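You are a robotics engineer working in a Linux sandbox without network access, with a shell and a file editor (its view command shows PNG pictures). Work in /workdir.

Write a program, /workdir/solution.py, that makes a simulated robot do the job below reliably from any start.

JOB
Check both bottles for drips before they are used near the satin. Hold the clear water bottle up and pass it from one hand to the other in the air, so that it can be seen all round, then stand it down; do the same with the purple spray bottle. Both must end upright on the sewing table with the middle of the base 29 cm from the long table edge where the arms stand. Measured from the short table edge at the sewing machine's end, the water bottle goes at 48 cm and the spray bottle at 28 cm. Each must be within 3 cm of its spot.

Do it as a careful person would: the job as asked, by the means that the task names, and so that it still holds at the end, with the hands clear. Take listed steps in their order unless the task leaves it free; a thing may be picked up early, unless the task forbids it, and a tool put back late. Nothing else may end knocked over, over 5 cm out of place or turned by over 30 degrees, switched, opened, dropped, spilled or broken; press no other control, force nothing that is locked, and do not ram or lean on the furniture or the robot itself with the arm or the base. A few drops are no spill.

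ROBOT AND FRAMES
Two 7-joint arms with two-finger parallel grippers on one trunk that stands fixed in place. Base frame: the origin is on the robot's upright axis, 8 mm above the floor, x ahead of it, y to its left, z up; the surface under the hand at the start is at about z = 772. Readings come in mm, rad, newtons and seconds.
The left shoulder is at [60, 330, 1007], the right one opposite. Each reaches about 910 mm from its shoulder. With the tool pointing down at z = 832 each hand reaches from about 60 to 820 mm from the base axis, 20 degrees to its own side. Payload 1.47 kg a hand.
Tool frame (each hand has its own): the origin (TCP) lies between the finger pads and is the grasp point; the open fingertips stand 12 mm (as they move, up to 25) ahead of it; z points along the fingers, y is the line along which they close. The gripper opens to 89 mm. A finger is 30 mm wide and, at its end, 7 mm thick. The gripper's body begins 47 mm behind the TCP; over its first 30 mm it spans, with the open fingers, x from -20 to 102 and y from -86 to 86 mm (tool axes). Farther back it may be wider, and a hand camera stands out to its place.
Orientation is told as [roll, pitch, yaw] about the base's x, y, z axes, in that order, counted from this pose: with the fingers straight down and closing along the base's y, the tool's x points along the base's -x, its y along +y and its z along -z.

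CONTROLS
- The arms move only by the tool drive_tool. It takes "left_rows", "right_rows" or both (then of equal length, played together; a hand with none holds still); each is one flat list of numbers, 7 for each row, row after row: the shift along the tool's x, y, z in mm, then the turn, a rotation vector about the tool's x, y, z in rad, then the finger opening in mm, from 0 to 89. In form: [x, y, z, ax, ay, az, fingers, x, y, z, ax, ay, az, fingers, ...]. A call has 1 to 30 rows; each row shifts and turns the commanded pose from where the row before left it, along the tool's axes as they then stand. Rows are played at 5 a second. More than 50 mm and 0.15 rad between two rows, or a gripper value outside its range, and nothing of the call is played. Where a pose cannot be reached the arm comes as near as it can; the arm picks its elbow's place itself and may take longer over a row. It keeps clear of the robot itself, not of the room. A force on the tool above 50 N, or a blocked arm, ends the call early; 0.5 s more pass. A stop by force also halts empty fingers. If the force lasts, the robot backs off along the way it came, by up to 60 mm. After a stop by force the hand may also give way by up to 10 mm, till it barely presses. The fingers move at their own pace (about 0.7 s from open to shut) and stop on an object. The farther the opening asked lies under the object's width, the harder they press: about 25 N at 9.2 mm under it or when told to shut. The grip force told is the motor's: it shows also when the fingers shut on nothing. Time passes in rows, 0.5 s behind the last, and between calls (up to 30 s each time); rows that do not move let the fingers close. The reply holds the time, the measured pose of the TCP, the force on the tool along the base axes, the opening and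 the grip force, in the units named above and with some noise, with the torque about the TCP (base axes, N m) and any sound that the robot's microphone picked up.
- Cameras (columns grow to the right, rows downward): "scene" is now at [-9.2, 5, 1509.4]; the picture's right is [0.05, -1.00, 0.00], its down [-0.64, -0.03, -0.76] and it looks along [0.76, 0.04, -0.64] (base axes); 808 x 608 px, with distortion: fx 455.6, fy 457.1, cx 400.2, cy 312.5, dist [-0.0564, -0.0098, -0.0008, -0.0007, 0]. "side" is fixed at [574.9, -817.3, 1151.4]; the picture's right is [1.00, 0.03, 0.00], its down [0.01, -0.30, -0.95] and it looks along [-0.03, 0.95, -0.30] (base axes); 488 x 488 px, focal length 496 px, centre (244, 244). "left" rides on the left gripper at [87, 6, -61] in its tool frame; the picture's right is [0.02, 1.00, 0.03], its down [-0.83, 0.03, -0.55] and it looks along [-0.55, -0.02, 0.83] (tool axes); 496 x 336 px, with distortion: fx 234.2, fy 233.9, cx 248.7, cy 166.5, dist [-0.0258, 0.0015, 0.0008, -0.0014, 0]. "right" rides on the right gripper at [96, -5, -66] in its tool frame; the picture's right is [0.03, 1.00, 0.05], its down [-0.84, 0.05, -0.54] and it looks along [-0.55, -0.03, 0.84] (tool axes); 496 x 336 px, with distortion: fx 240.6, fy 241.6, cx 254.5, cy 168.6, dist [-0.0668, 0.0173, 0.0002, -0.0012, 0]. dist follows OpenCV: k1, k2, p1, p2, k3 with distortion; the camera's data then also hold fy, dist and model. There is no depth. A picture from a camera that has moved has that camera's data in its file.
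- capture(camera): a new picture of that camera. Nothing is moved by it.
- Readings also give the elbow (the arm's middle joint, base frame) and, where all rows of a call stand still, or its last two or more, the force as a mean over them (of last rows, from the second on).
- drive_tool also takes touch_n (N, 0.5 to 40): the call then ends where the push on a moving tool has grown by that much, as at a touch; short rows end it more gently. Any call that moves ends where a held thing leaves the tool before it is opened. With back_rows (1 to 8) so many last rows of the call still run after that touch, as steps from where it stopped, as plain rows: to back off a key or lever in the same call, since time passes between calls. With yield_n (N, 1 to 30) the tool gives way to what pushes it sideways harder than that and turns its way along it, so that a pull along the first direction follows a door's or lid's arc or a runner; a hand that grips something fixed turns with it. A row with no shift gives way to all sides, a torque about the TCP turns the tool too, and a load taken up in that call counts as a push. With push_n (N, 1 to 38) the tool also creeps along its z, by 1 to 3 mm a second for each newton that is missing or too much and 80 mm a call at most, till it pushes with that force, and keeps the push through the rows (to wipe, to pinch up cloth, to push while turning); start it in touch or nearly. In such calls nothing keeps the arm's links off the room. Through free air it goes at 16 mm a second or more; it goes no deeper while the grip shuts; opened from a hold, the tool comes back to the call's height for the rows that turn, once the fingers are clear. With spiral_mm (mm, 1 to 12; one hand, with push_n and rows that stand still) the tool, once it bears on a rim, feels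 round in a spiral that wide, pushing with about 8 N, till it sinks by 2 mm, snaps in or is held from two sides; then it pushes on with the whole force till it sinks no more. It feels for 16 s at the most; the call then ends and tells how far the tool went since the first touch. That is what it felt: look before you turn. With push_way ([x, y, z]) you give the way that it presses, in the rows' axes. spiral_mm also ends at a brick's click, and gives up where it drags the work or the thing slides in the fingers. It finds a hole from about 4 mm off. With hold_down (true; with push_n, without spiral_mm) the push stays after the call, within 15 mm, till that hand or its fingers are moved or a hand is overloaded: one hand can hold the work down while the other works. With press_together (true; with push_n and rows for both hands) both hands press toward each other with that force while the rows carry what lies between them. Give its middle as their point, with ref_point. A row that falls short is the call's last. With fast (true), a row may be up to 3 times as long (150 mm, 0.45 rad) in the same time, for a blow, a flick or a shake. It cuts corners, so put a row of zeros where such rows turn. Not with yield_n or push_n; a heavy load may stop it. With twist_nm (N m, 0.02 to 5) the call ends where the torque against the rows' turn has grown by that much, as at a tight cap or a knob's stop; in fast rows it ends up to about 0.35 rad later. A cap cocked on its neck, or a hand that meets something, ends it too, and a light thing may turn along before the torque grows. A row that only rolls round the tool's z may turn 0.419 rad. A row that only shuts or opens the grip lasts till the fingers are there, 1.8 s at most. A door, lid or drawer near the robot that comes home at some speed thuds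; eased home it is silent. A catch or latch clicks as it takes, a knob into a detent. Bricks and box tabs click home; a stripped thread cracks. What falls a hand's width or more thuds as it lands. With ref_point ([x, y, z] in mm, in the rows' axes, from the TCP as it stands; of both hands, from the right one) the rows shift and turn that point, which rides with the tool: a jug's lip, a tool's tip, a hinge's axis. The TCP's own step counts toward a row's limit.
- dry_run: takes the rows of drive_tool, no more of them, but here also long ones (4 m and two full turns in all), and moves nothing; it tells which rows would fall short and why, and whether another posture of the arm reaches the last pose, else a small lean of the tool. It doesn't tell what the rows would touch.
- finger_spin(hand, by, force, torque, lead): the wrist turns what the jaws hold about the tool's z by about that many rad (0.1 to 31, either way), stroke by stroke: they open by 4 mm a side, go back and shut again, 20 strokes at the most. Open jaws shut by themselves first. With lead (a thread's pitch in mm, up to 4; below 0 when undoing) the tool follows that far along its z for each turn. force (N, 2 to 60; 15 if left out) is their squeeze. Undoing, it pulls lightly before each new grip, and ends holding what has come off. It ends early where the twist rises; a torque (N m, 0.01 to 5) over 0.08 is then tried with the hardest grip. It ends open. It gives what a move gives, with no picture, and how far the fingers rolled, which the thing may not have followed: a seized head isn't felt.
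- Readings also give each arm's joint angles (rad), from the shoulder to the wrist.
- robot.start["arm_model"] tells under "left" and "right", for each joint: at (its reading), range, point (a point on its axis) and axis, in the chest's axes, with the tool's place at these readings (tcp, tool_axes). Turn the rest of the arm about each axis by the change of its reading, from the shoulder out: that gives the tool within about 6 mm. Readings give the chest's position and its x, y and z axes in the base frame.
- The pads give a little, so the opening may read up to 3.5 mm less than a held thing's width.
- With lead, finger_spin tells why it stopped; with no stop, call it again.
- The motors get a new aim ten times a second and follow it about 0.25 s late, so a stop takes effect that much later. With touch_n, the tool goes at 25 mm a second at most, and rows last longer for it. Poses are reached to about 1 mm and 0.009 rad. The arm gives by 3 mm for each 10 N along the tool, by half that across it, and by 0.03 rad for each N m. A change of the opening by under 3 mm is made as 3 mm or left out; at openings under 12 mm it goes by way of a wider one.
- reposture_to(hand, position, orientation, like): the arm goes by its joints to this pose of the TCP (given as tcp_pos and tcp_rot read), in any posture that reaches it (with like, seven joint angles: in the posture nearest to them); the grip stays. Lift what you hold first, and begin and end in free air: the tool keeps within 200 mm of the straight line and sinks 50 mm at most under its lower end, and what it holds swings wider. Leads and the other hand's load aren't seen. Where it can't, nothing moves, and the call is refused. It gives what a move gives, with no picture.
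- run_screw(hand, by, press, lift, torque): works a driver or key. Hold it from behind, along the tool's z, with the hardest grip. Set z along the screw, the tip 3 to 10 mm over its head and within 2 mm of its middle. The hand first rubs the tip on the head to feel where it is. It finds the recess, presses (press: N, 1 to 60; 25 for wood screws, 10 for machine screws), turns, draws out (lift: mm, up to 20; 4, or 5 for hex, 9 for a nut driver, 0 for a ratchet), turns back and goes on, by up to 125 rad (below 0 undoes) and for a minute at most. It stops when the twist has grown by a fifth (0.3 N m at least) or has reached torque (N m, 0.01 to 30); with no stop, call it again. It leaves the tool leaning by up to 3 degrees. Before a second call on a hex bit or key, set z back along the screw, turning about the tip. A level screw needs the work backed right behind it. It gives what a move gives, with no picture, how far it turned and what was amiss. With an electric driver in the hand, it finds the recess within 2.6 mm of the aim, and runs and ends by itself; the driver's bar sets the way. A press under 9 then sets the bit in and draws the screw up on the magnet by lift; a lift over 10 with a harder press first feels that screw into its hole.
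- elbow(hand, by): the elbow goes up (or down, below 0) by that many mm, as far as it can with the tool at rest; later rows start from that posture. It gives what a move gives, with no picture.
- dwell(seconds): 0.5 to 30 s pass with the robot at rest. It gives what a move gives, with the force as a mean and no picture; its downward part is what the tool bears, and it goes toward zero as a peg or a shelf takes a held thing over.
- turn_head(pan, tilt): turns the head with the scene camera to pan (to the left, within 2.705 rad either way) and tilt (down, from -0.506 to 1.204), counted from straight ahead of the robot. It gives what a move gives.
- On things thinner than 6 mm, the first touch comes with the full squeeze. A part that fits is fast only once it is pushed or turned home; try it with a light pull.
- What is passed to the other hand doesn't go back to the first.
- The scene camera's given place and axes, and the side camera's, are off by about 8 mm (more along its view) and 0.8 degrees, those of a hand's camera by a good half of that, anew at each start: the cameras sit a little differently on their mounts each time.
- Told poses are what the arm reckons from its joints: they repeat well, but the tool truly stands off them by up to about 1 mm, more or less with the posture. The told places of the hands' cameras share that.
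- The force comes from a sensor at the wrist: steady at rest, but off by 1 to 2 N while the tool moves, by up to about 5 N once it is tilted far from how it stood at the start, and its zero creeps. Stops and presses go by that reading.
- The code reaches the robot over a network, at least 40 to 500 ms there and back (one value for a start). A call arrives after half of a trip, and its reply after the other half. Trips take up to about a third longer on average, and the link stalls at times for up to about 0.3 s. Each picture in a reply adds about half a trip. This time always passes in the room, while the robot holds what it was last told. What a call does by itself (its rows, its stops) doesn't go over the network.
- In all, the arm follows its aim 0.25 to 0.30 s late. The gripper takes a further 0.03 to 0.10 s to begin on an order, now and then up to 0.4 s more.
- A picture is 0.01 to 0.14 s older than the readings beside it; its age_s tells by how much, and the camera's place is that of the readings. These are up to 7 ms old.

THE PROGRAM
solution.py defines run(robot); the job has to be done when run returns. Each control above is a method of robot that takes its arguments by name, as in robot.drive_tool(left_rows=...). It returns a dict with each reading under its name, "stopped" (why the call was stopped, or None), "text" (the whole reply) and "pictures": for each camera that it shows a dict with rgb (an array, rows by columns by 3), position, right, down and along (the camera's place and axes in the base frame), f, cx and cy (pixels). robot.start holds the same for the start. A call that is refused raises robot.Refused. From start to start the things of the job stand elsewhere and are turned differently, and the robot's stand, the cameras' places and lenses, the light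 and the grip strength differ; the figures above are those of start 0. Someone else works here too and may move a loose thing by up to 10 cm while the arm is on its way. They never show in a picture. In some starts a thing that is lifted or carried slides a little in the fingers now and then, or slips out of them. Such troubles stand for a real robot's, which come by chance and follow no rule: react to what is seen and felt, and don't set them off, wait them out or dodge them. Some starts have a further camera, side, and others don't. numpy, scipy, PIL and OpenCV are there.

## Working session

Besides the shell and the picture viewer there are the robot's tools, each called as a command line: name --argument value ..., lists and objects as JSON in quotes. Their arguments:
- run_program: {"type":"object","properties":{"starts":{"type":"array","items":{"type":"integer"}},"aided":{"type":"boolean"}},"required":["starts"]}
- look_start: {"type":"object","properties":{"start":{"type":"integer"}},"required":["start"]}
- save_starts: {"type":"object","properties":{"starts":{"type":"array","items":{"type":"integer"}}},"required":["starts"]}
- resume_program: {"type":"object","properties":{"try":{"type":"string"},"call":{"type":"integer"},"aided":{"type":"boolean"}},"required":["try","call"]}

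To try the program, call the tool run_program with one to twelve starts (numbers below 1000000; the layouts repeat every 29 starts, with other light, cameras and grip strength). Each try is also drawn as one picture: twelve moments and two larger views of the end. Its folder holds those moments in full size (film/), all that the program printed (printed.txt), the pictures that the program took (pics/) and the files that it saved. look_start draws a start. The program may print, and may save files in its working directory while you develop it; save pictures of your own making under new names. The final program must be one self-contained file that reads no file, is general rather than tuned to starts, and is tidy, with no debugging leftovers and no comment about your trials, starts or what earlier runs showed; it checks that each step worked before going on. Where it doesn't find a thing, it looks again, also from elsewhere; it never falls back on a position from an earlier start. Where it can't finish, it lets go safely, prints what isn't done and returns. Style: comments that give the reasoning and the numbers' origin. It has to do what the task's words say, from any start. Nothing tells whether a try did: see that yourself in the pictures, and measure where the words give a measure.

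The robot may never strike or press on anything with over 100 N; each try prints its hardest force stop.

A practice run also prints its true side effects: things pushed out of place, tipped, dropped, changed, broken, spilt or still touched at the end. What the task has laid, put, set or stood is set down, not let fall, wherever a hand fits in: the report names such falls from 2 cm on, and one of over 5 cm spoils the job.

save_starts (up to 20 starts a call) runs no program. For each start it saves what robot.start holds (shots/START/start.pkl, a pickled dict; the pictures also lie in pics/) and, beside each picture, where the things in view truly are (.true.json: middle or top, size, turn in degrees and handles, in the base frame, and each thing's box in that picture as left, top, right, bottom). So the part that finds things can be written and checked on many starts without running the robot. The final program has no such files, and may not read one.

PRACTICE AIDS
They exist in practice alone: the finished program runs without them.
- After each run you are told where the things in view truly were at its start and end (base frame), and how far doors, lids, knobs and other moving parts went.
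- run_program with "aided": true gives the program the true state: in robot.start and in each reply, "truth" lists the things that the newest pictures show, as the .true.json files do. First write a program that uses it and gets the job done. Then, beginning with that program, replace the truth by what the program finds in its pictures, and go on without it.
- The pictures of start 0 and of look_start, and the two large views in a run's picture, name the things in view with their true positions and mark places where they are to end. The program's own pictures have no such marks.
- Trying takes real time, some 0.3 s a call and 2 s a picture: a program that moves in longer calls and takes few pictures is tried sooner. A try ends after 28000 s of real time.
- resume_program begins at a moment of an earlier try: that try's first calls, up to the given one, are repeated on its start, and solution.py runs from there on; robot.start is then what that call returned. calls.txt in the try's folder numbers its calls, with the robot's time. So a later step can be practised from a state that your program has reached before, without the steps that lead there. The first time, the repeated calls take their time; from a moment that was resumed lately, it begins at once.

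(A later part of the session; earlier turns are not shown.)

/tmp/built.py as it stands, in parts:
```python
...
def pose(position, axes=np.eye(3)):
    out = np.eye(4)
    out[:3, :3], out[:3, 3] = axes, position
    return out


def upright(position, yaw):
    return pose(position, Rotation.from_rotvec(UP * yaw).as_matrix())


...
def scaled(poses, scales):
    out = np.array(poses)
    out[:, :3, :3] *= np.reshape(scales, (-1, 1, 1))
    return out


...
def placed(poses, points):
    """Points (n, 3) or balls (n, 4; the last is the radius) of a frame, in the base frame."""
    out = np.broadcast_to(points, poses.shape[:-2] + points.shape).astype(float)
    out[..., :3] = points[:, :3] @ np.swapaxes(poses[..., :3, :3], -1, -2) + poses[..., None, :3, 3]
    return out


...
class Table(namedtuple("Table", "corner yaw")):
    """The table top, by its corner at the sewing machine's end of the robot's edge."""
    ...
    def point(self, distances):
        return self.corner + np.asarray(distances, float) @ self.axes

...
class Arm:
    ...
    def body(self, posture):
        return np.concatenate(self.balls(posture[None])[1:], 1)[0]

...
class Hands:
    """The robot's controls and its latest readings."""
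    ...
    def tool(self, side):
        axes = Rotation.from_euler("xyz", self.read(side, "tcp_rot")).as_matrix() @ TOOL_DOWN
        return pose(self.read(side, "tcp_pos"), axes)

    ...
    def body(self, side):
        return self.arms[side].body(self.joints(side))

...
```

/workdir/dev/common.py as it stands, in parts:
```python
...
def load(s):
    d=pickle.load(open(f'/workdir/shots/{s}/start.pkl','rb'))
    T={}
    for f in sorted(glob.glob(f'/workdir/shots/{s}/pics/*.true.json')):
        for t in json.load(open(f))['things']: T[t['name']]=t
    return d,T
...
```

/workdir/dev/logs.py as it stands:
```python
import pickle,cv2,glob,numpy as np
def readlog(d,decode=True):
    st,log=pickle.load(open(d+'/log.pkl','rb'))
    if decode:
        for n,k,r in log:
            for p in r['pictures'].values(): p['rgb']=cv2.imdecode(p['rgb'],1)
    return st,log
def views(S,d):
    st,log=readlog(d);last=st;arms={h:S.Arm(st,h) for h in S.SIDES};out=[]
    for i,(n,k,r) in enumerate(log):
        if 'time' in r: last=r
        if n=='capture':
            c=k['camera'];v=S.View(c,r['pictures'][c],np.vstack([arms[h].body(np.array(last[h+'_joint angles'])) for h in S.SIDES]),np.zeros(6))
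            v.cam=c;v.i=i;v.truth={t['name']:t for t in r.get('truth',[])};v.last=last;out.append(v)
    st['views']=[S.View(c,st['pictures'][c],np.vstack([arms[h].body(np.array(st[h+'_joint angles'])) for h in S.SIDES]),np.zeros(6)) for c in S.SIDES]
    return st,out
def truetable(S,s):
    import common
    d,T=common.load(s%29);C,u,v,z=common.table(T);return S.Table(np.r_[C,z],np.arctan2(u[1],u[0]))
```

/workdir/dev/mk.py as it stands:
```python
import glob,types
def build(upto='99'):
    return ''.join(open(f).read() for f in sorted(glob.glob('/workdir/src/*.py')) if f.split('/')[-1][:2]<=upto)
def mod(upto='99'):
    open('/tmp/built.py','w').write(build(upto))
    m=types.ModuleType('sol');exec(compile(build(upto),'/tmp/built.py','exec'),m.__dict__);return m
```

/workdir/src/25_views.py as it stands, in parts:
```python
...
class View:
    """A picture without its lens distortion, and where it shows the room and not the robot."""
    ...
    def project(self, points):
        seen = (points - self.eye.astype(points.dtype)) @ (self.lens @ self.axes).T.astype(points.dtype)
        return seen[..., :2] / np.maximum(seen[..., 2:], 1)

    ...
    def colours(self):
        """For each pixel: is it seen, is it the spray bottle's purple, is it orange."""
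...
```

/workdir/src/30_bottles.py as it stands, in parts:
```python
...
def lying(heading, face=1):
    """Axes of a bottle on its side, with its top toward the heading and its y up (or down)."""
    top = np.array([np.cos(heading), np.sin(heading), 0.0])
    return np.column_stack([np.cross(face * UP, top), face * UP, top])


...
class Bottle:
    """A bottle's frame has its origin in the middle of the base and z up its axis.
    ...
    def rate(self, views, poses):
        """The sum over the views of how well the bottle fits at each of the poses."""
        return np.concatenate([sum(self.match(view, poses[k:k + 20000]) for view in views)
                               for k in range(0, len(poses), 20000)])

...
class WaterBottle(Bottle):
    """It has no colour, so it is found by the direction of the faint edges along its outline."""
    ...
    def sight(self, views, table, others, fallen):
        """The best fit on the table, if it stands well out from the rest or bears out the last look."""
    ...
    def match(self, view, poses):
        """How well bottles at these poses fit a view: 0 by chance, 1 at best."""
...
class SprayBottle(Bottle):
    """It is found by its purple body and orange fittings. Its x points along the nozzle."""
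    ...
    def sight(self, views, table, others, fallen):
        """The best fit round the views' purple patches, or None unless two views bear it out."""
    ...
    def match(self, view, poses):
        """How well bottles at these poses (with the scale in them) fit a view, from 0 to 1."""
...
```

resume_program --try "015_start2021" --call 165 --aided true

```text
start 2021: the program ran to its end; ended at 305 s after 17 calls; force stops 0; side effects: linen spray tipped; linen spray was dropped, not set down; picture: runs/019_start2021/film.png
truly, at the start (base frame, mm): water bottle middle [818.0, -84.0, 885.0], turned 89.0 degrees; table behind the tape measure top [569.0, -164.0, 783.0], turned 89.0 degrees; small spray bottle middle [512.0, 134.0, 892.0], turned 89.0 degrees; small spray bottle trigger middle [511.0, 104.0, 957.0], turned to -0.0 degrees (shut 0.0, open 20.0); upper satin facing middle [627.0, 115.0, 784.0], its own corners [[689.0, 32.0, 784.0], [692.0, 194.0, 784.0], [565.0, 197.0, 784.0], [561.0, 36.0, 784.0]], 100% lying open; lower satin facing middle [627.0, 113.0, 784.0], its own corners [[695.0, 26.0, 784.0], [698.0, 197.0, 784.0], [559.0, 200.0, 784.0], [555.0, 30.0, 784.0]], 100% lying open; lid middle [818.0, -84.0, 982.0], turned 89.0 degrees; tape measure middle [763.0, -214.0, 789.0], its own corners [[952.0, -469.0, 787.0], [837.0, -129.0, 784.0], [835.0, -128.0, 803.0], [941.0, -484.0, 785.0]], 79% lying open; dark trimming middle [773.0, -82.0, 784.0], its own corners [[780.0, -94.0, 784.0], [775.0, -67.0, 784.0], [764.0, -78.0, 784.0], [763.0, -90.0, 784.0]], 100% lying open
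truly, at the end (base frame, mm): water bottle middle [555.0, -260.0, 885.0], turned 2.0 degrees; table behind the tape measure top [569.0, -164.0, 783.0], turned 89.0 degrees; small spray bottle middle [376.0, 22.0, 805.0], turned 79.0 degrees; lid middle [555.0, -260.0, 982.0], turned 2.0 degrees; dark trimming middle [773.0, -82.0, 784.0], its own corners [[780.0, -94.0, 784.0], [775.0, -67.0, 784.0], [764.0, -78.0, 784.0], [763.0, -90.0, 784.0]], 100% lying open; tape measure middle [765.0, -211.0, 789.0], its own corners [[952.0, -469.0, 787.0], [837.0, -129.0, 784.0], [835.0, -128.0, 803.0], [941.0, -484.0, 785.0]], 80% lying open; lower satin facing middle [627.0, 113.0, 784.0], its own corners [[695.0, 26.0, 784.0], [698.0, 197.0, 784.0], [559.0, 200.0, 784.0], [555.0, 30.0, 784.0]], 100% lying open; upper satin facing middle [627.0, 115.0, 784.0], its own corners [[689.0, 32.0, 784.0], [692.0, 194.0, 784.0], [565.0, 197.0, 784.0], [561.0, 36.0, 784.0]], 100% lying open; glitter trimming middle [825.0, -27.0, 785.0], its own corners [[835.0, -55.0, 784.0], [856.0, -16.0, 784.0], [800.0, -6.0, 784.0], [798.0, -35.0, 784.0]], 100% lying open; small spray bottle trigger middle [306.0, 6.0, 798.0], turned to -0.0 degrees (shut 0.0, open 20.0)
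truly, parts that move: small spray bottle trigger turns from 0 (shut) to 20 (open) degrees: -0 at the start, -0 to -0 on the way, -0 at the end
start 293.4 [584.9, -100.4, 990.0] [-0.2, 0.1, 0.3] [-0.04, 0.01, -0.02] 10.0 0.0  []
    [[[376.0, 22.0, 805.0]]]
lift 295.1 [584.6, -100.7, 994.8] [-0.1, 0.3, 0.1] [-0.04, 0.01, -0.03] 10.0 0.1  []
    [[[376.0, 22.0, 805.0]]]
lift 296.6 [585.0, -100.5, 999.6] [0.0, 0.3, 0.0] [-0.05, 0.03, -0.04] 10.0 0.1  []
    [[[376.0, 22.0, 805.0]]]
lift 298.0 [584.9, -100.9, 1009.7] [0.0, 0.3, 0.0] [-0.05, 0.03, -0.03] 10.0 0.2  []
    [[[376.0, 22.0, 805.0]]]
lift 299.4 [585.0, -100.6, 1020.0] [-0.1, 0.3, 0.0] [-0.06, 0.02, -0.04] 10.0 0.0  []
    [[[376.0, 22.0, 805.0]]]
lift 300.8 [585.0, -100.1, 1030.0] [0.0, 0.3, 0.3] [-0.06, 0.04, -0.04] 10.0 0.2  []
    [[[376.0, 22.0, 805.0]]]
lift 302.1 [584.6, -101.1, 1039.7] [-0.1, 0.4, 0.1] [-0.07, 0.02, -0.04] 10.0 0.1  []
    [[[376.0, 22.0, 805.0]]]
lift 303.5 [584.5, -100.3, 1060.0] [0.0, 0.4, 0.0] [-0.07, 0.02, -0.04] 10.0 0.1  []
    [[[376.0, 22.0, 805.0]]]
lift 304.9 [584.4, -100.4, 1089.3] [0.0, 0.3, 0.0] [-0.05, 0.03, -0.02] 10.0 0.0  []
    [[[376.0, 22.0, 805.0]]]
```

resume_program --try "015_start2015" --call 88 --aided true

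```text
start 2015: the program ran to its end; ended at 156 s after 17 calls; force stops 0; side effects: linen spray is still touched; picture: runs/020_start2015/film.png
truly, at the start (base frame, mm): water bottle middle [816.0, -54.0, 878.0], turned 84.0 degrees; table behind the tape measure top [561.0, -114.0, 777.0], turned 84.0 degrees; small spray bottle middle [458.0, 160.0, 893.0], turned 84.0 degrees; small spray bottle trigger middle [454.0, 129.0, 964.0], turned to -0.0 degrees (shut 0.0, open 20.0); upper satin facing middle [641.0, 159.0, 778.0], its own corners [[697.0, 72.0, 778.0], [712.0, 233.0, 778.0], [586.0, 247.0, 778.0], [569.0, 86.0, 778.0]], 100% lying open; lower satin facing middle [641.0, 158.0, 777.0], its own corners [[701.0, 66.0, 777.0], [719.0, 235.0, 777.0], [580.0, 249.0, 777.0], [563.0, 80.0, 777.0]], 100% lying open; tape measure middle [750.0, -180.0, 782.0], its own corners [[919.0, -449.0, 780.0], [831.0, -100.0, 777.0], [829.0, -100.0, 796.0], [906.0, -463.0, 778.0]], 79% lying open; lid middle [816.0, -54.0, 975.0], turned 84.0 degrees
truly, at the end (base frame, mm): water bottle middle [537.0, -209.0, 878.0], turned 52.0 degrees; table behind the tape measure top [561.0, -114.0, 777.0], turned 84.0 degrees; small spray bottle middle [457.0, 162.0, 961.0], turned 84.0 degrees; small spray bottle trigger middle [454.0, 130.0, 1031.0], turned to -0.0 degrees (shut 0.0, open 20.0); upper satin facing middle [641.0, 159.0, 778.0], its own corners [[697.0, 72.0, 778.0], [712.0, 233.0, 778.0], [586.0, 247.0, 778.0], [569.0, 86.0, 778.0]], 100% lying open; lower satin facing middle [641.0, 158.0, 777.0], its own corners [[701.0, 66.0, 777.0], [719.0, 235.0, 777.0], [580.0, 249.0, 777.0], [563.0, 80.0, 777.0]], 100% lying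 open; lid middle [537.0, -209.0, 975.0], turned 52.0 degrees
truly, parts that move: small spray bottle trigger turns from 0 (shut) to 20 (open) degrees: -0 at the start, -0 to -0 on the way, -0 at the end; presser foot lever turns from 0 (shut) to 50 (open) degrees: 0 at the start, 0 to 0 on the way, 0 at the end
start 145.1 [458.4, 171.8, 999.8] [-0.2, -0.2, -1.4] [0.13, -0.02, -0.01] 24.9 25.7  []
    [[[458.0, 160.0, 893.0]]]
lift 146.7 [458.5, 172.1, 1002.2] [-0.2, -0.1, -7.2] [0.11, -0.03, -0.01] 24.9 26.0  []
    [[[457.0, 160.0, 896.0]]]
lift 148.0 [459.1, 171.9, 1010.1] [0.1, 0.2, -7.6] [0.09, 0.0, 0.01] 24.9 26.2  []
    [[[458.0, 160.0, 904.0]]]
lift 149.2 [459.2, 172.2, 1019.6] [-0.1, -0.1, -7.5] [0.12, -0.02, -0.01] 24.9 25.9  []
    [[[458.0, 160.0, 913.0]]]
lift 150.5 [458.6, 172.9, 1032.1] [-0.8, 0.2, 0.2] [0.05, -0.02, 0.0] 24.9 25.7  []
    [[[457.0, 162.0, 893.0]]]
lift 151.8 [458.7, 172.0, 1036.8] [-0.1, 0.1, -7.5] [0.08, -0.02, -0.01] 24.9 25.6  []
    [[[457.0, 161.0, 898.0]]]
lift 153.1 [458.9, 171.8, 1050.1] [0.4, 0.0, -7.6] [0.12, 0.03, 0.02] 24.9 25.5  []
    [[[457.0, 161.0, 911.0]]]
lift 154.5 [459.1, 171.8, 1069.7] [-0.2, -0.1, -7.1] [0.07, -0.06, -0.01] 24.9 26.1  []
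    [[[457.0, 161.0, 931.0]]]
lift 155.9 [458.7, 172.6, 1099.2] [-0.2, 0.0, -7.4] [0.1, -0.04, -0.01] 24.9 25.8  []
    [[[457.0, 162.0, 961.0]]]
```

resume_program --try "014_start1046" --call 83 --aided true

```text
start 1046: the program ran to its end; ended at 161 s after 17 calls; force stops 0; side effects: linen spray is still touched; picture: runs/021_start1046/film.png
truly, at the start (base frame, mm): water bottle middle [775.0, 24.0, 872.0], turned 91.0 degrees; table behind the tape measure top [529.0, -65.0, 770.0], turned 91.0 degrees; small spray bottle middle [500.0, 34.0, 890.0], turned 91.0 degrees; small spray bottle trigger middle [501.0, 1.0, 962.0], turned to -0.0 degrees (shut 0.0, open 20.0); upper satin facing middle [577.0, 216.0, 771.0], its own corners [[642.0, 136.0, 771.0], [639.0, 298.0, 771.0], [512.0, 296.0, 771.0], [514.0, 134.0, 771.0]], 100% lying open; lower satin facing middle [577.0, 214.0, 771.0], its own corners [[647.0, 130.0, 771.0], [645.0, 300.0, 771.0], [506.0, 298.0, 771.0], [508.0, 129.0, 771.0]], 100% lying open; lid middle [775.0, 24.0, 969.0], turned 91.0 degrees; dark trimming middle [730.0, 24.0, 771.0], its own corners [[737.0, 13.0, 771.0], [731.0, 39.0, 771.0], [720.0, 28.0, 771.0], [720.0, 16.0, 771.0]], 100% lying open
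truly, at the end (base frame, mm): water bottle middle [517.0, -162.0, 872.0], turned 104.0 degrees; table behind the tape measure top [529.0, -65.0, 770.0], turned 91.0 degrees; small spray bottle middle [501.0, 36.0, 957.0], turned 91.0 degrees; small spray bottle trigger middle [502.0, 3.0, 1029.0], turned to -0.0 degrees (shut 0.0, open 20.0); lid middle [517.0, -162.0, 969.0], turned 104.0 degrees; lower satin facing middle [577.0, 214.0, 771.0], its own corners [[647.0, 130.0, 771.0], [645.0, 300.0, 771.0], [506.0, 298.0, 771.0], [508.0, 129.0, 771.0]], 100% lying open; upper satin facing middle [577.0, 216.0, 771.0], its own corners [[642.0, 136.0, 771.0], [639.0, 298.0, 771.0], [512.0, 296.0, 771.0], [514.0, 134.0, 771.0]], 100% lying open; dark trimming middle [730.0, 24.0, 771.0], its own corners [[737.0, 13.0, 771.0], [731.0, 39.0, 771.0], [720.0, 28.0, 771.0], [720.0, 16.0, 771.0]], 100% lying open; tape measure middle [723.0, -108.0, 776.0], its own corners [[922.0, -357.0, 773.0], [795.0, -21.0, 770.0], [793.0, -20.0, 789.0], [911.0, -372.0, 772.0]], 79% lying open; glitter trimming middle [780.0, 81.0, 772.0], its own corners [[791.0, 53.0, 771.0], [811.0, 93.0, 771.0], [754.0, 101.0, 771.0], [753.0, 72.0, 771.0]], 100% lying open
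truly, parts that move: small spray bottle trigger turns from 0 (shut) to 20 (open) degrees: -0 at the start, -0 to -0 on the way, -0 at the end; presser foot lever turns from 0 (shut) to 50 (open) degrees: 0 at the start, 0 to 0 on the way, 0 at the end
start 146.9 [500.9, 44.7, 1000.7] [0.1, 0.3, 0.1] [-0.06, 0.07, 0.03] 25.5 28.1  []
    [[[501.0, 34.0, 890.0]]]
lift 148.8 [500.9, 45.5, 1003.4] [0.7, 0.5, -6.2] [-0.02, 0.07, 0.04] 25.5 27.9  []
    [[[501.0, 34.0, 893.0]]]
lift 150.4 [501.3, 45.3, 1010.9] [0.4, 0.2, -5.8] [-0.03, 0.05, 0.02] 25.5 28.2  []
    [[[501.0, 34.0, 900.0]]]
lift 151.9 [501.3, 45.1, 1020.3] [-0.2, 0.2, -6.6] [0.01, 0.02, 0.01] 25.5 27.7  []
    [[[501.0, 34.0, 910.0]]]
lift 153.9 [501.4, 44.5, 1033.5] [1.4, 1.1, 0.1] [-0.1, 0.0, 0.05] 25.5 27.8  []
    [[[502.0, 35.0, 890.0]]]
lift 155.5 [500.9, 44.9, 1039.8] [0.3, 0.3, -6.1] [-0.04, 0.05, 0.03] 25.5 27.9  []
    [[[501.0, 36.0, 896.0]]]
lift 157.1 [501.1, 45.6, 1050.7] [0.5, 0.2, -6.4] [0.0, 0.08, 0.04] 25.5 27.8  []
    [[[501.0, 36.0, 907.0]]]
lift 158.6 [500.7, 45.0, 1070.3] [0.3, 0.5, -5.9] [-0.1, 0.05, 0.02] 25.5 27.6  []
    [[[501.0, 36.0, 927.0]]]
lift 160.1 [501.3, 44.7, 1100.4] [0.7, 0.5, -6.6] [-0.05, 0.08, 0.04] 25.5 27.3  []
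    [[[501.0, 36.0, 957.0]]]
```

```bash
cd /workdir; cat > solution.py <<'E'
def run(robot):
    import pickle
    out = {'start': robot.start}
    for c in ('scene', 'left', 'right'):
        out[c] = robot.capture(camera=c)
    print([t for t in out['right']['truth'] if 'spray' in t['name']])
    print({k: v for k, v in robot.start.items() if k.startswith('right')}, 'arm_model' in robot.start)
    pickle.dump(out, open('probe.pkl', 'wb'))
E
```

```text
(no output)
```

resume_program --try "015_start2015" --call 165 --aided true

```text
start 2015: the program ran to its end; ended at 291 s after 3 calls; force stops 0; side effects: linen spray tipped; linen spray was dropped, not set down; picture: runs/022_start2015/film.png
truly, at the start (base frame, mm): water bottle middle [816.0, -54.0, 878.0], turned 84.0 degrees; table behind the tape measure top [561.0, -114.0, 777.0], turned 84.0 degrees; small spray bottle middle [458.0, 160.0, 893.0], turned 84.0 degrees; small spray bottle trigger middle [454.0, 129.0, 964.0], turned to -0.0 degrees (shut 0.0, open 20.0); upper satin facing middle [641.0, 159.0, 778.0], its own corners [[697.0, 72.0, 778.0], [712.0, 233.0, 778.0], [586.0, 247.0, 778.0], [569.0, 86.0, 778.0]], 100% lying open; lower satin facing middle [641.0, 158.0, 777.0], its own corners [[701.0, 66.0, 777.0], [719.0, 235.0, 777.0], [580.0, 249.0, 777.0], [563.0, 80.0, 777.0]], 100% lying open; tape measure middle [750.0, -180.0, 782.0], its own corners [[919.0, -449.0, 780.0], [831.0, -100.0, 777.0], [829.0, -100.0, 796.0], [906.0, -463.0, 778.0]], 79% lying open; lid middle [816.0, -54.0, 975.0], turned 84.0 degrees
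truly, at the end (base frame, mm): water bottle middle [537.0, -209.0, 878.0], turned 52.0 degrees; table behind the tape measure top [561.0, -114.0, 777.0], turned 84.0 degrees; small spray bottle middle [361.0, -4.0, 800.0], turned 70.0 degrees; lid middle [537.0, -209.0, 975.0], turned 52.0 degrees; lower satin facing middle [641.0, 158.0, 777.0], its own corners [[701.0, 66.0, 777.0], [719.0, 235.0, 777.0], [580.0, 249.0, 777.0], [563.0, 80.0, 777.0]], 100% lying open; upper satin facing middle [641.0, 159.0, 778.0], its own corners [[697.0, 72.0, 778.0], [712.0, 233.0, 778.0], [586.0, 247.0, 778.0], [569.0, 86.0, 778.0]], 100% lying open; dark trimming middle [771.0, -49.0, 778.0], its own corners [[777.0, -61.0, 778.0], [774.0, -33.0, 778.0], [762.0, -43.0, 777.0], [760.0, -55.0, 778.0]], 100% lying open; small spray bottle trigger middle [285.0, -10.0, 792.0], turned to -0.0 degrees (shut 0.0, open 20.0); tape measure middle [750.0, -180.0, 782.0], its own corners [[919.0, -449.0, 780.0], [830.0, -102.0, 777.0], [828.0, -101.0, 796.0], [906.0, -463.0, 778.0]], 79% lying open; glitter trimming middle [827.0, 2.0, 779.0], its own corners [[835.0, -27.0, 777.0], [859.0, 11.0, 777.0], [804.0, 25.0, 778.0], [800.0, -4.0, 777.0]], 100% lying open; white paper slip middle [879.0, 95.0, 777.0], its own corners [[955.0, 42.0, 777.0], [953.0, 155.0, 777.0], [803.0, 160.0, 777.0], [809.0, 25.0, 780.0]], 100% lying open
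truly, parts that move: small spray bottle trigger turns from 0 (shut) to 20 (open) degrees: -0 at the start, -0 to -0 on the way, -0 at the end
[{'name': 'small spray bottle', 'centre': [361.0, -4.0, 800.0], 'size': [103.0, 54.0, 233.0], 'yaw': 70.0, 'tilt': 95, 'foot_top_z': [761.0, 839.0]}, {'name': 'small spray bottle trigger', 'centre': [285.0, -10.0, 792.0], 'handles': [[288.0, -18.0, 793.0]], 'moves': 'turns', 'axis': [-0.1, -0.01, 1.0], 'pivot': [264.0, 3.0, 790.0], 'now': -0.0, 'shut_open': [0.0, 20.0]}]
{'right_tcp_pos': [550.0, -1.9, 1030.4], 'right_tcp_rot': [-3.114, 1.311, -0.845], 'right_force': [0.0, 0.6, -1.1], 'right_mean force': [0.04, 0.78, -1.0], 'right_ft_torque': [-0.12, -0.08, -0.05], 'right_finger_gap': 9.9, 'right_grasp_force': 0.0, 'right_joint angles': [1.045, 0.801, -0.009, 1.468, -1.553, 1.993, 2.236], 'right_elbow': [184.0, -116.1, 1173.0]} True
```

```bash
cd /workdir/dev; cat knock.py; echo ------; cat passed.py; echo -----; cat replay.py
```

```text
def _knock():
    f = Job.pass_on; done = set()
    def pass_on(s, b, give, take, air):
        if b.name in done: return f(s, b, give, take, air)
        done.add(b.name)
        rng = np.random.default_rng(int(s.place.table.corner[0]) + len(done))
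        s.fetch(b, give); s.carry(give.side, b, air)
        T = s.hands.tool(give.side)
        T[:3, :3] = Rotation.from_rotvec(UP * rng.uniform(-.8, .8)).as_matrix() @ Rotation.from_rotvec(air[:3, 0] * rng.choice([-1, 1]) * (0.9 if b.name[0] == 'w' else 0.35)).as_matrix() @ T[:3, :3]
        T[2, 3] += s.place.table.height + 60 - air[2, 3]
        s.hands.drive(give.side, T, 120); s.hands.fingers(give.side, OPEN)
        raise Trouble('TEST DROP')
    Job.pass_on = pass_on
_knock()
------


def _passed():
    f = Bottle.__init__
    def init(s):
        f(s); s.passed = s.name[0] == 'w'; s.scale = 1.0 if s.passed else SCALE0
    Bottle.__init__ = init
SCALE0 = 0.97
_passed()
-----
"""replay a run's log through its own solution.py; save the inputs of each regard"""
import sys,types,pickle,io,contextlib,numpy as np
from logs import readlog
d='/workdir/runs/'+sys.argv[1]
src=open(d+'/solution.py').read().split('\n\n\ndef _trace')[0]
S=types.ModuleType('s');exec(src,S.__dict__)
st,log=readlog(d,True);it=iter(log);out=[];last=[]
class R:
    start=st
    class Refused(Exception): pass
    def __getattr__(s,n):
        def f(**k):
            m,_,r=next(it);assert m==n,(m,n)
            if n=='capture': last.append((k['camera'],r['pictures'][k['camera']]))
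            return r
        return f
f=S.Job.regard
def regard(s,side,b):
    tool=s.hands.tool(side);P=tool@np.linalg.inv(s.holds[side].grip);f(s,side,b)
    out.append(dict(name=b.name,side=side,tool=tool,P=P,scale=b.scale,pics=last[-3:],mounts=s.place.mounts,body=np.vstack([s.hands.body(x) for x in S.SIDES]),passed=b.passed,width=s.holds[side].width))
S.Job.regard=regard
try:
    with contextlib.redirect_stdout(io.StringIO()): S.run(R())
except Exception as e: print(sys.argv[1],'ended',repr(e))
pickle.dump(out,open('/tmp/reg_'+sys.argv[1]+'.pkl','wb'))
```

```bash
cd /workdir/dev; python replay.py 013_start736; python replay.py 012_start736; ls /tmp/reg_01[23]*; cat > tneck.py <<'E'
from mk import *;import pickle,glob,numpy as np,json,cv2
S=mod();np.set_printoptions(precision=2,suppress=True,linewidth=200,sign=' ')
def pic(f):
    p=json.load(open(f+'.json'));p['rgb']=cv2.imread(f+'.png')[...,::-1];return p
def cases():
    st=pickle.load(open('../runs/022_start2015/probe.pkl','rb'))['start']
    class R: start=st
    H=S.Hands(R);body=np.vstack([H.body(s) for s in S.SIDES]);t=H.tool('right')
    yaw=np.arctan2(t[1,1],t[0,1]);sc=233/230
    P=S.upright(t[:3,3],yaw)@S.pose((0,11*sc,-152*sc))
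    if (P[:3,1]@t[:3,2])<0: P=S.upright(t[:3,3],yaw)@S.pose((0,-11*sc,-152*sc))
    d='../runs/015_start2015/pics/'
    yield '2015',dict(side='right',tool=t,P=P,scale=sc,body=body,mounts={c:np.zeros(6) for c in S.CAMERAS},pics=[('scene',pic(d+'188_scene')),('left',pic(d+'189_left')),('right',pic(d+'190_right'))])
    for g in sorted(glob.glob('/tmp/reg_*')):
        for e in pickle.load(open(g,'rb')):
            if e['name'][0]=='s' and 29<e['width']<40: yield g[9:-4],e
if __name__=='__main__':
  ims=[]
  for n,e in cases():
    b=S.SprayBottle();b.scale=e['scale'];t=e['tool'];P=e['P']
    fr=S.upright(t[:3,3],np.arctan2(-t[0,1],t[1,1]));A=np.arange(-30,11,4)
    Q=np.array([fr@S.pose(0,S.Rotation.from_rotvec([0,a,0],degrees=True).as_matrix())@np.linalg.inv(fr)@P for a in A])
    print(n,'fr x . tool z %.2f'%(fr[:3,0]@t[:3,2]),'tool pitch %.0f'%np.degrees(np.arcsin(-t[2,2])));print('        ',A.astype(float))
    for c,p in e['pics']:
        v=S.View(c,p,e['body'],e['mounts'][c]);print('%7s'%c,b.match(v,S.scaled(Q,b.scale)))
        if c==e['side']:
            im=v.rgb.copy()*(0.5+0.5*v.clear[...,None]);im2=v.colours[...,[2,2,1]]*255
            ims.append(np.hstack([im,im2])[...,::-1])
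            v=S.View(c,p,S.NO_BALLS,e['mounts'][c]);print(' nomask',b.match(v,S.scaled(Q,b.scale)))
  cv2.imwrite('/tmp/s.png',np.vstack(ims))
E
python tneck.py
```

```text
/tmp/reg_012_start736.pkl
/tmp/reg_013_start736.pkl
2015 fr x . tool z -0.97 tool pitch -15
         [-30. -26. -22. -18. -14. -10.  -6.  -2.   2.   6.  10.]
  scene [ 0.26  0.27  0.26  0.26  0.28  0.29  0.29  0.3   0.3   0.31  0.31]
   left [ 0.32  0.32  0.32  0.32  0.32  0.32  0.32  0.32  0.33  0.34  0.35]
  right [ 0.73  0.76  0.76  0.77  0.76  0.78  0.81  0.8   0.81  0.8   0.78]
 nomask [ 0.73  0.75  0.75  0.76  0.76  0.77  0.8   0.8   0.81  0.8   0.77]
013_start736 fr x . tool z -1.00 tool pitch -0
         [-30. -26. -22. -18. -14. -10.  -6.  -2.   2.   6.  10.]
  scene [ 0.18  0.25  0.34  0.44  0.54  0.63  0.72  0.79  0.84  0.85  0.82]
   left [ 0.72  0.7   0.69  0.7   0.71  0.68  0.67  0.66  0.61  0.6   0.55]
 nomask [ 0.71  0.69  0.69  0.69  0.71  0.67  0.67  0.66  0.61  0.59  0.54]
  right [ 0.46  0.55  0.63  0.69  0.74  0.78  0.8   0.82  0.84  0.86  0.86]
014_start1053 fr x . tool z -0.98 tool pitch 12
         [-30. -26. -22. -18. -14. -10.  -6.  -2.   2.   6.  10.]
  scene [ 0.01  0.01  0.01  0.01  0.01  0.01  0.    0.    0.    0.    0.  ]
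   left [ 0.26  0.28  0.3   0.32  0.34  0.35  0.34  0.32  0.3   0.28  0.25]
  right [ 0.01  0.01  0.01  0.01  0.01  0.01  0.01  0.01  0.01  0.02  0.02]
 nomask [ 0.01  0.01  0.01  0.01  0.01  0.01  0.01  0.01  0.01  0.02  0.02][ WARN:0@1.275] global loadsave.cpp:1063 imwrite_ Unsupported depth image for selected encoder is fallbacked to CV_8U.
```

View /tmp/s.png

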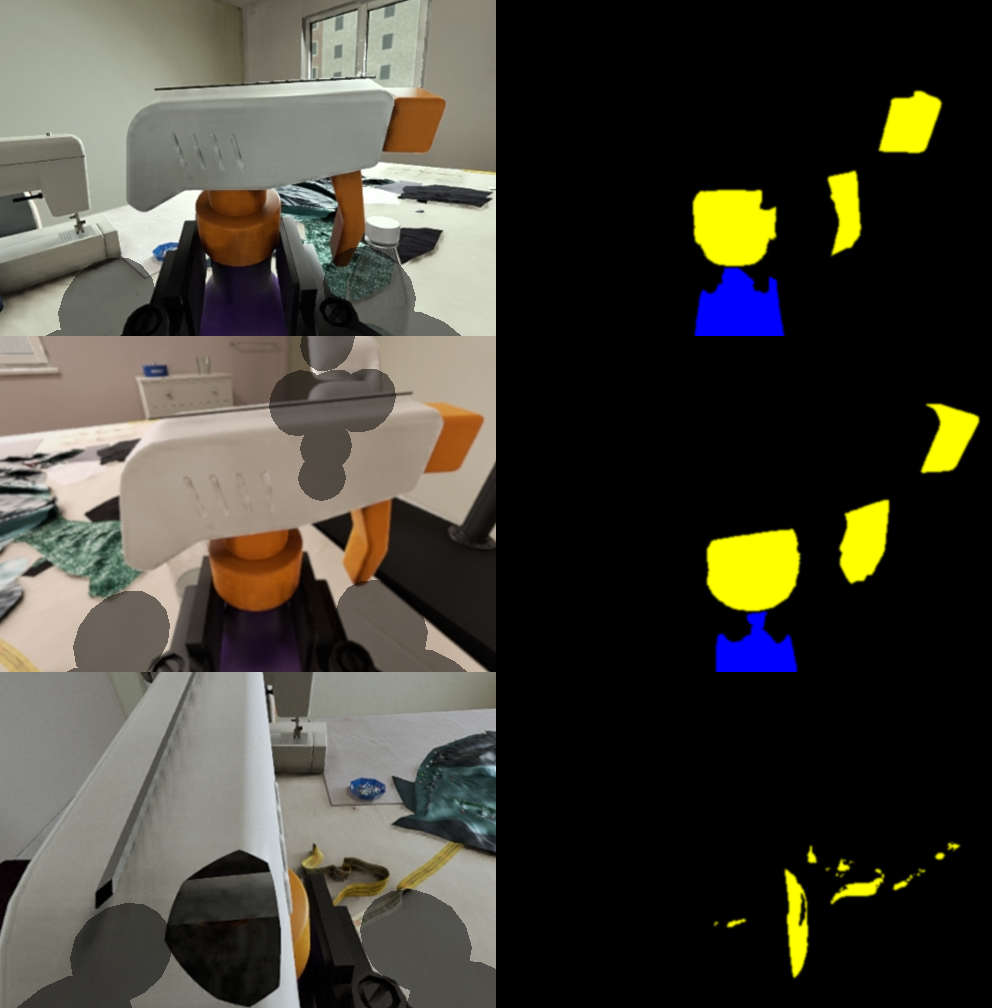

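```bash
cd /workdir/runs/016_start2015/pics; python - <<'E'
import cv2,numpy as np
r=lambda f,y0,y1,x0,x1,k:cv2.resize(cv2.imread(f)[y0:y1,x0:x1],None,fx=k,fy=k,interpolation=cv2.INTER_CUBIC)
cv2.imwrite('/tmp/s.png',np.hstack([r(f'{n}_side.png',165,345,215,325,4) for n in (202,206,210,218)]))
E
```

```text
(no output)
```

View /tmp/s.png

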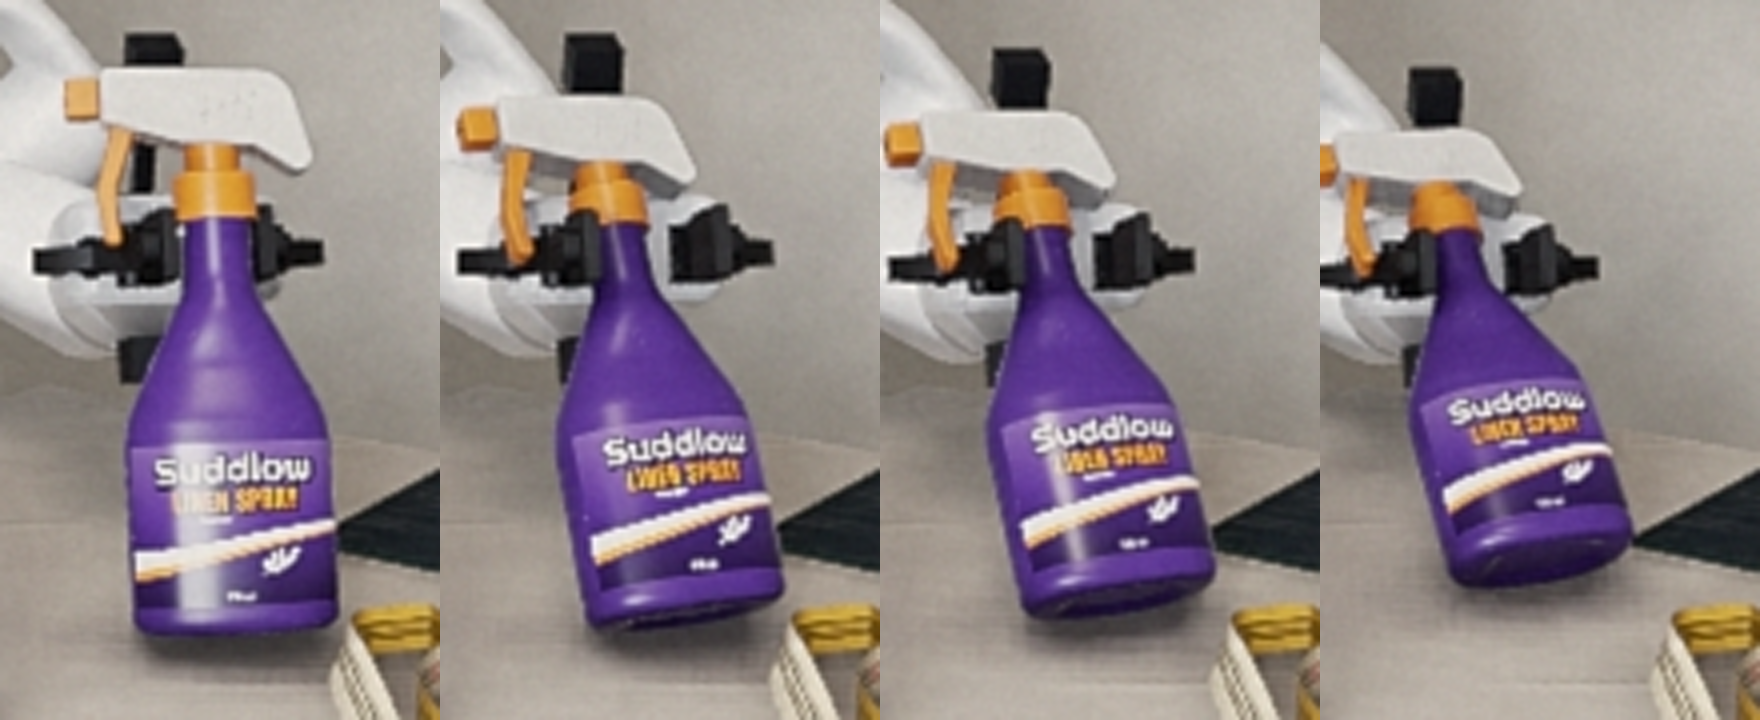

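```bash
cd /workdir/dev; cat > tneck2.py <<'E'
from tneck import *
C=list(cases());e=dict(C[0][1]);d='../runs/016_start2015/pics/'
t=S.pose([551.4,-1.2,930.9],S.Rotation.from_euler('xyz',[3.134,1.305,-0.882]).as_matrix()@S.TOOL_DOWN)
e.update(P=t@np.linalg.inv(e['tool'])@e['P'],tool=t,body=S.NO_BALLS,pics=[('scene',pic(d+'202_side')),('right',pic(d+'201_right'))]);C.insert(0,('2015 down',e))
ims=[]
for n,e in C:
    b=S.SprayBottle();b.scale=e['scale'];t=e['tool'];P=e['P']
    fr=S.upright(t[:3,3],np.arctan2(-t[0,1],t[1,1]));A=np.arange(-10,39,4)
    Q=np.array([fr@S.pose(0,S.Rotation.from_rotvec([0,a,0],degrees=True).as_matrix())@np.linalg.inv(fr)@P for a in A])
    print(n,'fr x . tool z %.2f'%(fr[:3,0]@t[:3,2]),'tool pitch %.0f'%np.degrees(np.arcsin(-t[2,2])));print('        ',A.astype(float))
    for c,p in e['pics']:
        v=S.View(c,p,e['body'],e['mounts'][c]);print('%7s'%c,b.match(v,S.scaled(Q,b.scale)))
        if c==e['side']:
            row=[]
            for k in (2,5,8):
                im=v.rgb.astype(np.uint8).copy()
                for x,y in v.project(S.placed(S.scaled(Q[k:k+1],b.scale)[0],b.orange[0])):cv2.circle(im,(int(x),int(y)),1,(0,255,0),-1)
                cv2.putText(im,str(A[k]),(5,20),0,.7,(255,0,0),2);row.append(im[...,::-1])
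            ims.append(np.hstack(row))
cv2.imwrite('/tmp/s.png',np.vstack(ims[:3:2]))
E
python tneck2.py
```

```text
2015 down fr x . tool z -0.96 tool pitch -15
         [-10.  -6.  -2.   2.   6.  10.  14.  18.  22.  26.  30.  34.  38.]
  scene [ 0.52  0.54  0.56  0.58  0.61  0.63  0.64  0.65  0.67  0.67  0.67  0.65  0.62]
  right [ 0.72  0.75  0.78  0.77  0.78  0.75  0.77  0.71  0.7   0.66  0.6   0.55  0.52]
2015 fr x . tool z -0.97 tool pitch -15
         [-10.  -6.  -2.   2.   6.  10.  14.  18.  22.  26.  30.  34.  38.]
  scene [ 0.29  0.29  0.3   0.3   0.31  0.31  0.33  0.33  0.3   0.28  0.26  0.24  0.22]
   left [ 0.32  0.32  0.32  0.33  0.34  0.35  0.37  0.38  0.39  0.37  0.34  0.31  0.27]
  right [ 0.78  0.81  0.8   0.81  0.8   0.78  0.79  0.76  0.73  0.67  0.62  0.56  0.51]
013_start736 fr x . tool z -1.00 tool pitch -0
         [-10.  -6.  -2.   2.   6.  10.  14.  18.  22.  26.  30.  34.  38.]
  scene [ 0.63  0.72  0.79  0.84  0.85  0.82  0.76  0.7   0.63  0.58  0.53  0.49  0.46]
   left [ 0.68  0.67  0.66  0.61  0.6   0.55  0.53  0.49  0.45  0.43  0.03  0.    0.  ]
  right [ 0.78  0.8   0.82  0.84  0.86  0.86  0.83  0.81  0.78  0.75  0.73  0.71  0.69]
014_start1053 fr x . tool z -0.98 tool pitch 12
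         [-10.  -6.  -2.   2.   6.  10.  14.  18.  22.  26.  30.  34.  38.]
  scene [ 0.01  0.    0.    0.    0.    0.    0.    0.    0.    0.    0.    0.    0.  ]
   left [ 0.35  0.34  0.32  0.3   0.28  0.25  0.21  0.18  0.17  0.17  0.16  0.15  0.15]
  right [ 0.01  0.01  0.01  0.01  0.02  0.02  0.03  0.03  0.05  0.07  0.    0.    0.04]
```

View /tmp/s.png

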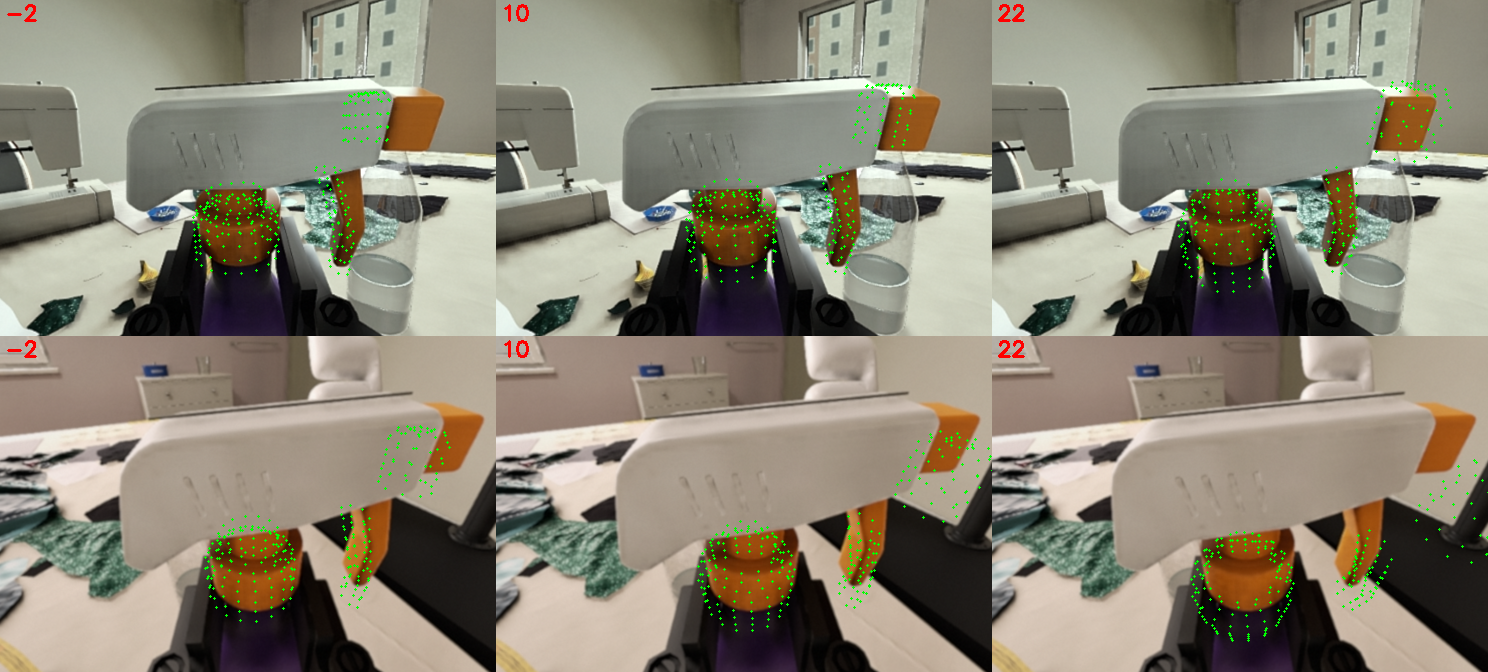

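```bash
cd /workdir/dev; cat > tneck3.py <<'E'
from tneck import *
import sys
def fingers(t,gap):
    F=S.FINGER_BALLS.copy();F[:,1]-=np.sign(F[:,1])*(89-gap)/2;return S.placed(t,F)
ims=[]
for n,e in cases():
    b=S.SprayBottle();b.scale=e['scale'];t=e['tool'];P=e['P'];body=np.vstack([e['body'],fingers(t,34*b.scale)])
    fr=S.upright(t[:3,3]+12*S.UP,np.arctan2(-t[0,1],t[1,1]));A=np.arange(-10,39,4)
    Q=np.array([fr@S.pose(0,S.Rotation.from_rotvec([0,a,0],degrees=True).as_matrix())@np.linalg.inv(fr)@P for a in A])
    print(n);print('        ',A.astype(float));V=[]
    for c,p in e['pics']:
        v=S.View(c,p,body,e['mounts'][c]);print('%7s'%c,b.match(v,S.scaled(Q,b.scale)));V.append(v)
        ims.append(cv2.resize((v.rgb*(0.5+0.5*v.clear[...,None]))[...,::-1],(496,336)).astype(np.uint8))
    fr=S.upright(t[:3,3],np.arctan2(-t[0,1],t[1,1]))
    for st in((0,0,3,0,.03,0,0),(3,0,3,0,.06,0,0),(3,0,3,0,.06,.2,0)):
        x=max((b.fit(V,q,fr,st) for q in Q[2::3]),key=lambda x:x.rating);D=np.linalg.inv(fr)@x.pose@np.linalg.inv(P)@fr
        print(st,D[:3,3],S.Rotation.from_matrix(D[:3,:3]).as_rotvec(degrees=True),'%.2f>%.2f'%(b.rate(V,S.scaled(P[None],b.scale))[0],x.rating))
cv2.imwrite('/tmp/s.png',np.vstack([np.hstack(ims[k:k+3]) for k in range(0,len(ims),3)]))
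E
python tneck3.py
cat > twl.py <<'E'
from tneck import *
import time
d='../runs/015_start2015/pics/'
a=np.radians(-6);T=S.Table(np.zeros(3),a);T=S.Table(np.array([536,-212,777.])-T.point((290,480)),a)
w=S.WaterBottle();s=S.SprayBottle()
f=S.Bottle.search
def g(self,*a):
    r=f(self,*a);print('  ',self.name,'%.2f/%.2f'%(r[0].rating,r[1]),S.placed(r[0].pose,100*S.UP[None])[0],r[0].pose[:3,2]);return r
S.Bottle.search=g
V=[S.View(n[4:],pic(d+n),S.NO_BALLS,np.zeros(6)) for n in('259_scene','260_left','261_right')]
x=s.sight(V,T,S.NO_BALLS,True);O=S.placed(x.pose,s.balls)
for more in((),('265_left','266_right'),('276_left','277_right'),('288_left','289_right')):
    W=V+[S.View(n[4:],pic(d+n),S.NO_BALLS,np.zeros(6)) for n in more];print(more)
    w.sight(W,T,O,True)
    P=S.pose([419,-393,807],S.lying(np.arctan2(-22,-95)))@S.pose(-101*S.UP)
    print('   true, each view fitted',[round(w.fit([v],P,P@S.pose(S.MIDDLE),(3,0,8,0,.04,0,0)).rating,2) for v in W])
E
python twl.py
```

```text
2015
         [-10.  -6.  -2.   2.   6.  10.  14.  18.  22.  26.  30.  34.  38.]
  scene [ 0.07  0.07  0.07  0.07  0.07  0.07  0.06  0.06  0.06  0.07  0.09  0.11  0.12]
   left [ 0.34  0.34  0.35  0.37  0.39  0.42  0.46  0.51  0.55  0.55  0.55  0.53  0.52]
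  right [ 0.8   0.82  0.9   0.87  0.84  0.83  0.9   0.88  0.88  0.87  0.86  0.8   0.78]
(0, 0, 3, 0, 0.03, 0, 0) [-4.48  0.    0.96] [-0.   23.07  0.  ] 1.32>1.53
(3, 0, 3, 0, 0.06, 0, 0) [-2.74  0.    2.52] [-0.   22.89 -0.  ] 1.32>1.54
(3, 0, 3, 0, 0.06, 0.2, 0) [-4.1   0.9  -0.36] [  2.25  15.85 -25.76] 1.32>1.63
013_start736
         [-10.  -6.  -2.   2.   6.  10.  14.  18.  22.  26.  30.  34.  38.]
  scene [ 0.5   0.61  0.71  0.77  0.8   0.76  0.69  0.62  0.56  0.51  0.47  0.42  0.38]
   left [ 0.75  0.72  0.82  0.76  0.81  0.82  0.78  0.77  0.66  0.47  0.24  0.    0.  ]
  right [ 0.77  0.79  0.8   0.82  0.83  0.82  0.79  0.75  0.72  0.68  0.65  0.62  0.59]
(0, 0, 3, 0, 0.03, 0, 0) [-2.09  0.    5.63] [-0.    5.27 -0.  ] 2.37>2.53
(3, 0, 3, 0, 0.06, 0, 0) [-1.99  0.    6.07] [ 0.    5.21 -0.  ] 2.37>2.53
(3, 0, 3, 0, 0.06, 0.2, 0) [-2.36  0.17  5.64] [ 0.41  4.78 -1.36] 2.37>2.54
014_start1053
         [-10.  -6.  -2.   2.   6.  10.  14.  18.  22.  26.  30.  34.  38.]
  scene [ 0.  0.  0.  0.  0.  0.  0.  0.  0.  0.  0.  0.  0.]
   left [ 0.37  0.37  0.33  0.3   0.28  0.24  0.19  0.13  0.09  0.07  0.07  0.07  0.08]
  right [ 0.01  0.01  0.01  0.01  0.01  0.01  0.01  0.01  0.01  0.    0.    0.    0.  ]
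(0, 0, 3, 0, 0.03, 0, 0) [  0.41   0.    25.19] [-0.   -9.52 -0.  ] 0.32>0.50
(3, 0, 3, 0, 0.06, 0, 0) [  3.97   0.    25.37] [-0.   -8.91 -0.  ] 0.32>0.51
(3, 0, 3, 0, 0.06, 0.2, 0) [  9.26   3.35  14.09] [  9.     6.13 -46.29] 0.32>0.71
   spray bottle 1.48/0.00 [ 552.99 -216.7   877.  ] [ 0.  0.  1.]
   spray bottle 2.21/0.00 [ 559.52 -209.73  802.4 ] [-0.4   0.91 -0.06]
()
   water bottle 0.32/0.27 [ 486.14 -336.69  877.  ] [ 0.  0.  1.]
   water bottle 0.47/0.41 [ 723.91  151.68  806.5 ] [-0.03  1.    0.  ]
   true, each view fitted [0.07, 0.31, 0.0]
('265_left', '266_right')
   water bottle 0.40/0.34 [ 486.14 -337.07  877.  ] [ 0.  0.  1.]
   water bottle 0.71/0.60 [ 959.69 -190.29  806.5 ] [-0.07 -1.    0.  ]
   true, each view fitted [0.07, 0.31, 0.0, 0.17, 0.0]
('276_left', '277_right')
   water bottle 0.39/0.35 [ 970.89  114.56  877.  ] [ 0.  0.  1.]
   water bottle 0.90/0.62 [ 723.2   144.95  806.5 ] [-0.04  1.    0.  ]
   true, each view fitted [0.07, 0.31, 0.0, 0.29, 0.0]
('288_left', '289_right')
   water bottle 0.38/0.35 [ 485.76 -335.57  877.  ] [ 0.  0.  1.]
   water bottle 0.72/0.57 [ 951.26 -240.29  806.5 ] [-0.07 -1.    0.  ]
   true, each view fitted [0.07, 0.31, 0.0, 0.26, 0.32]
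```

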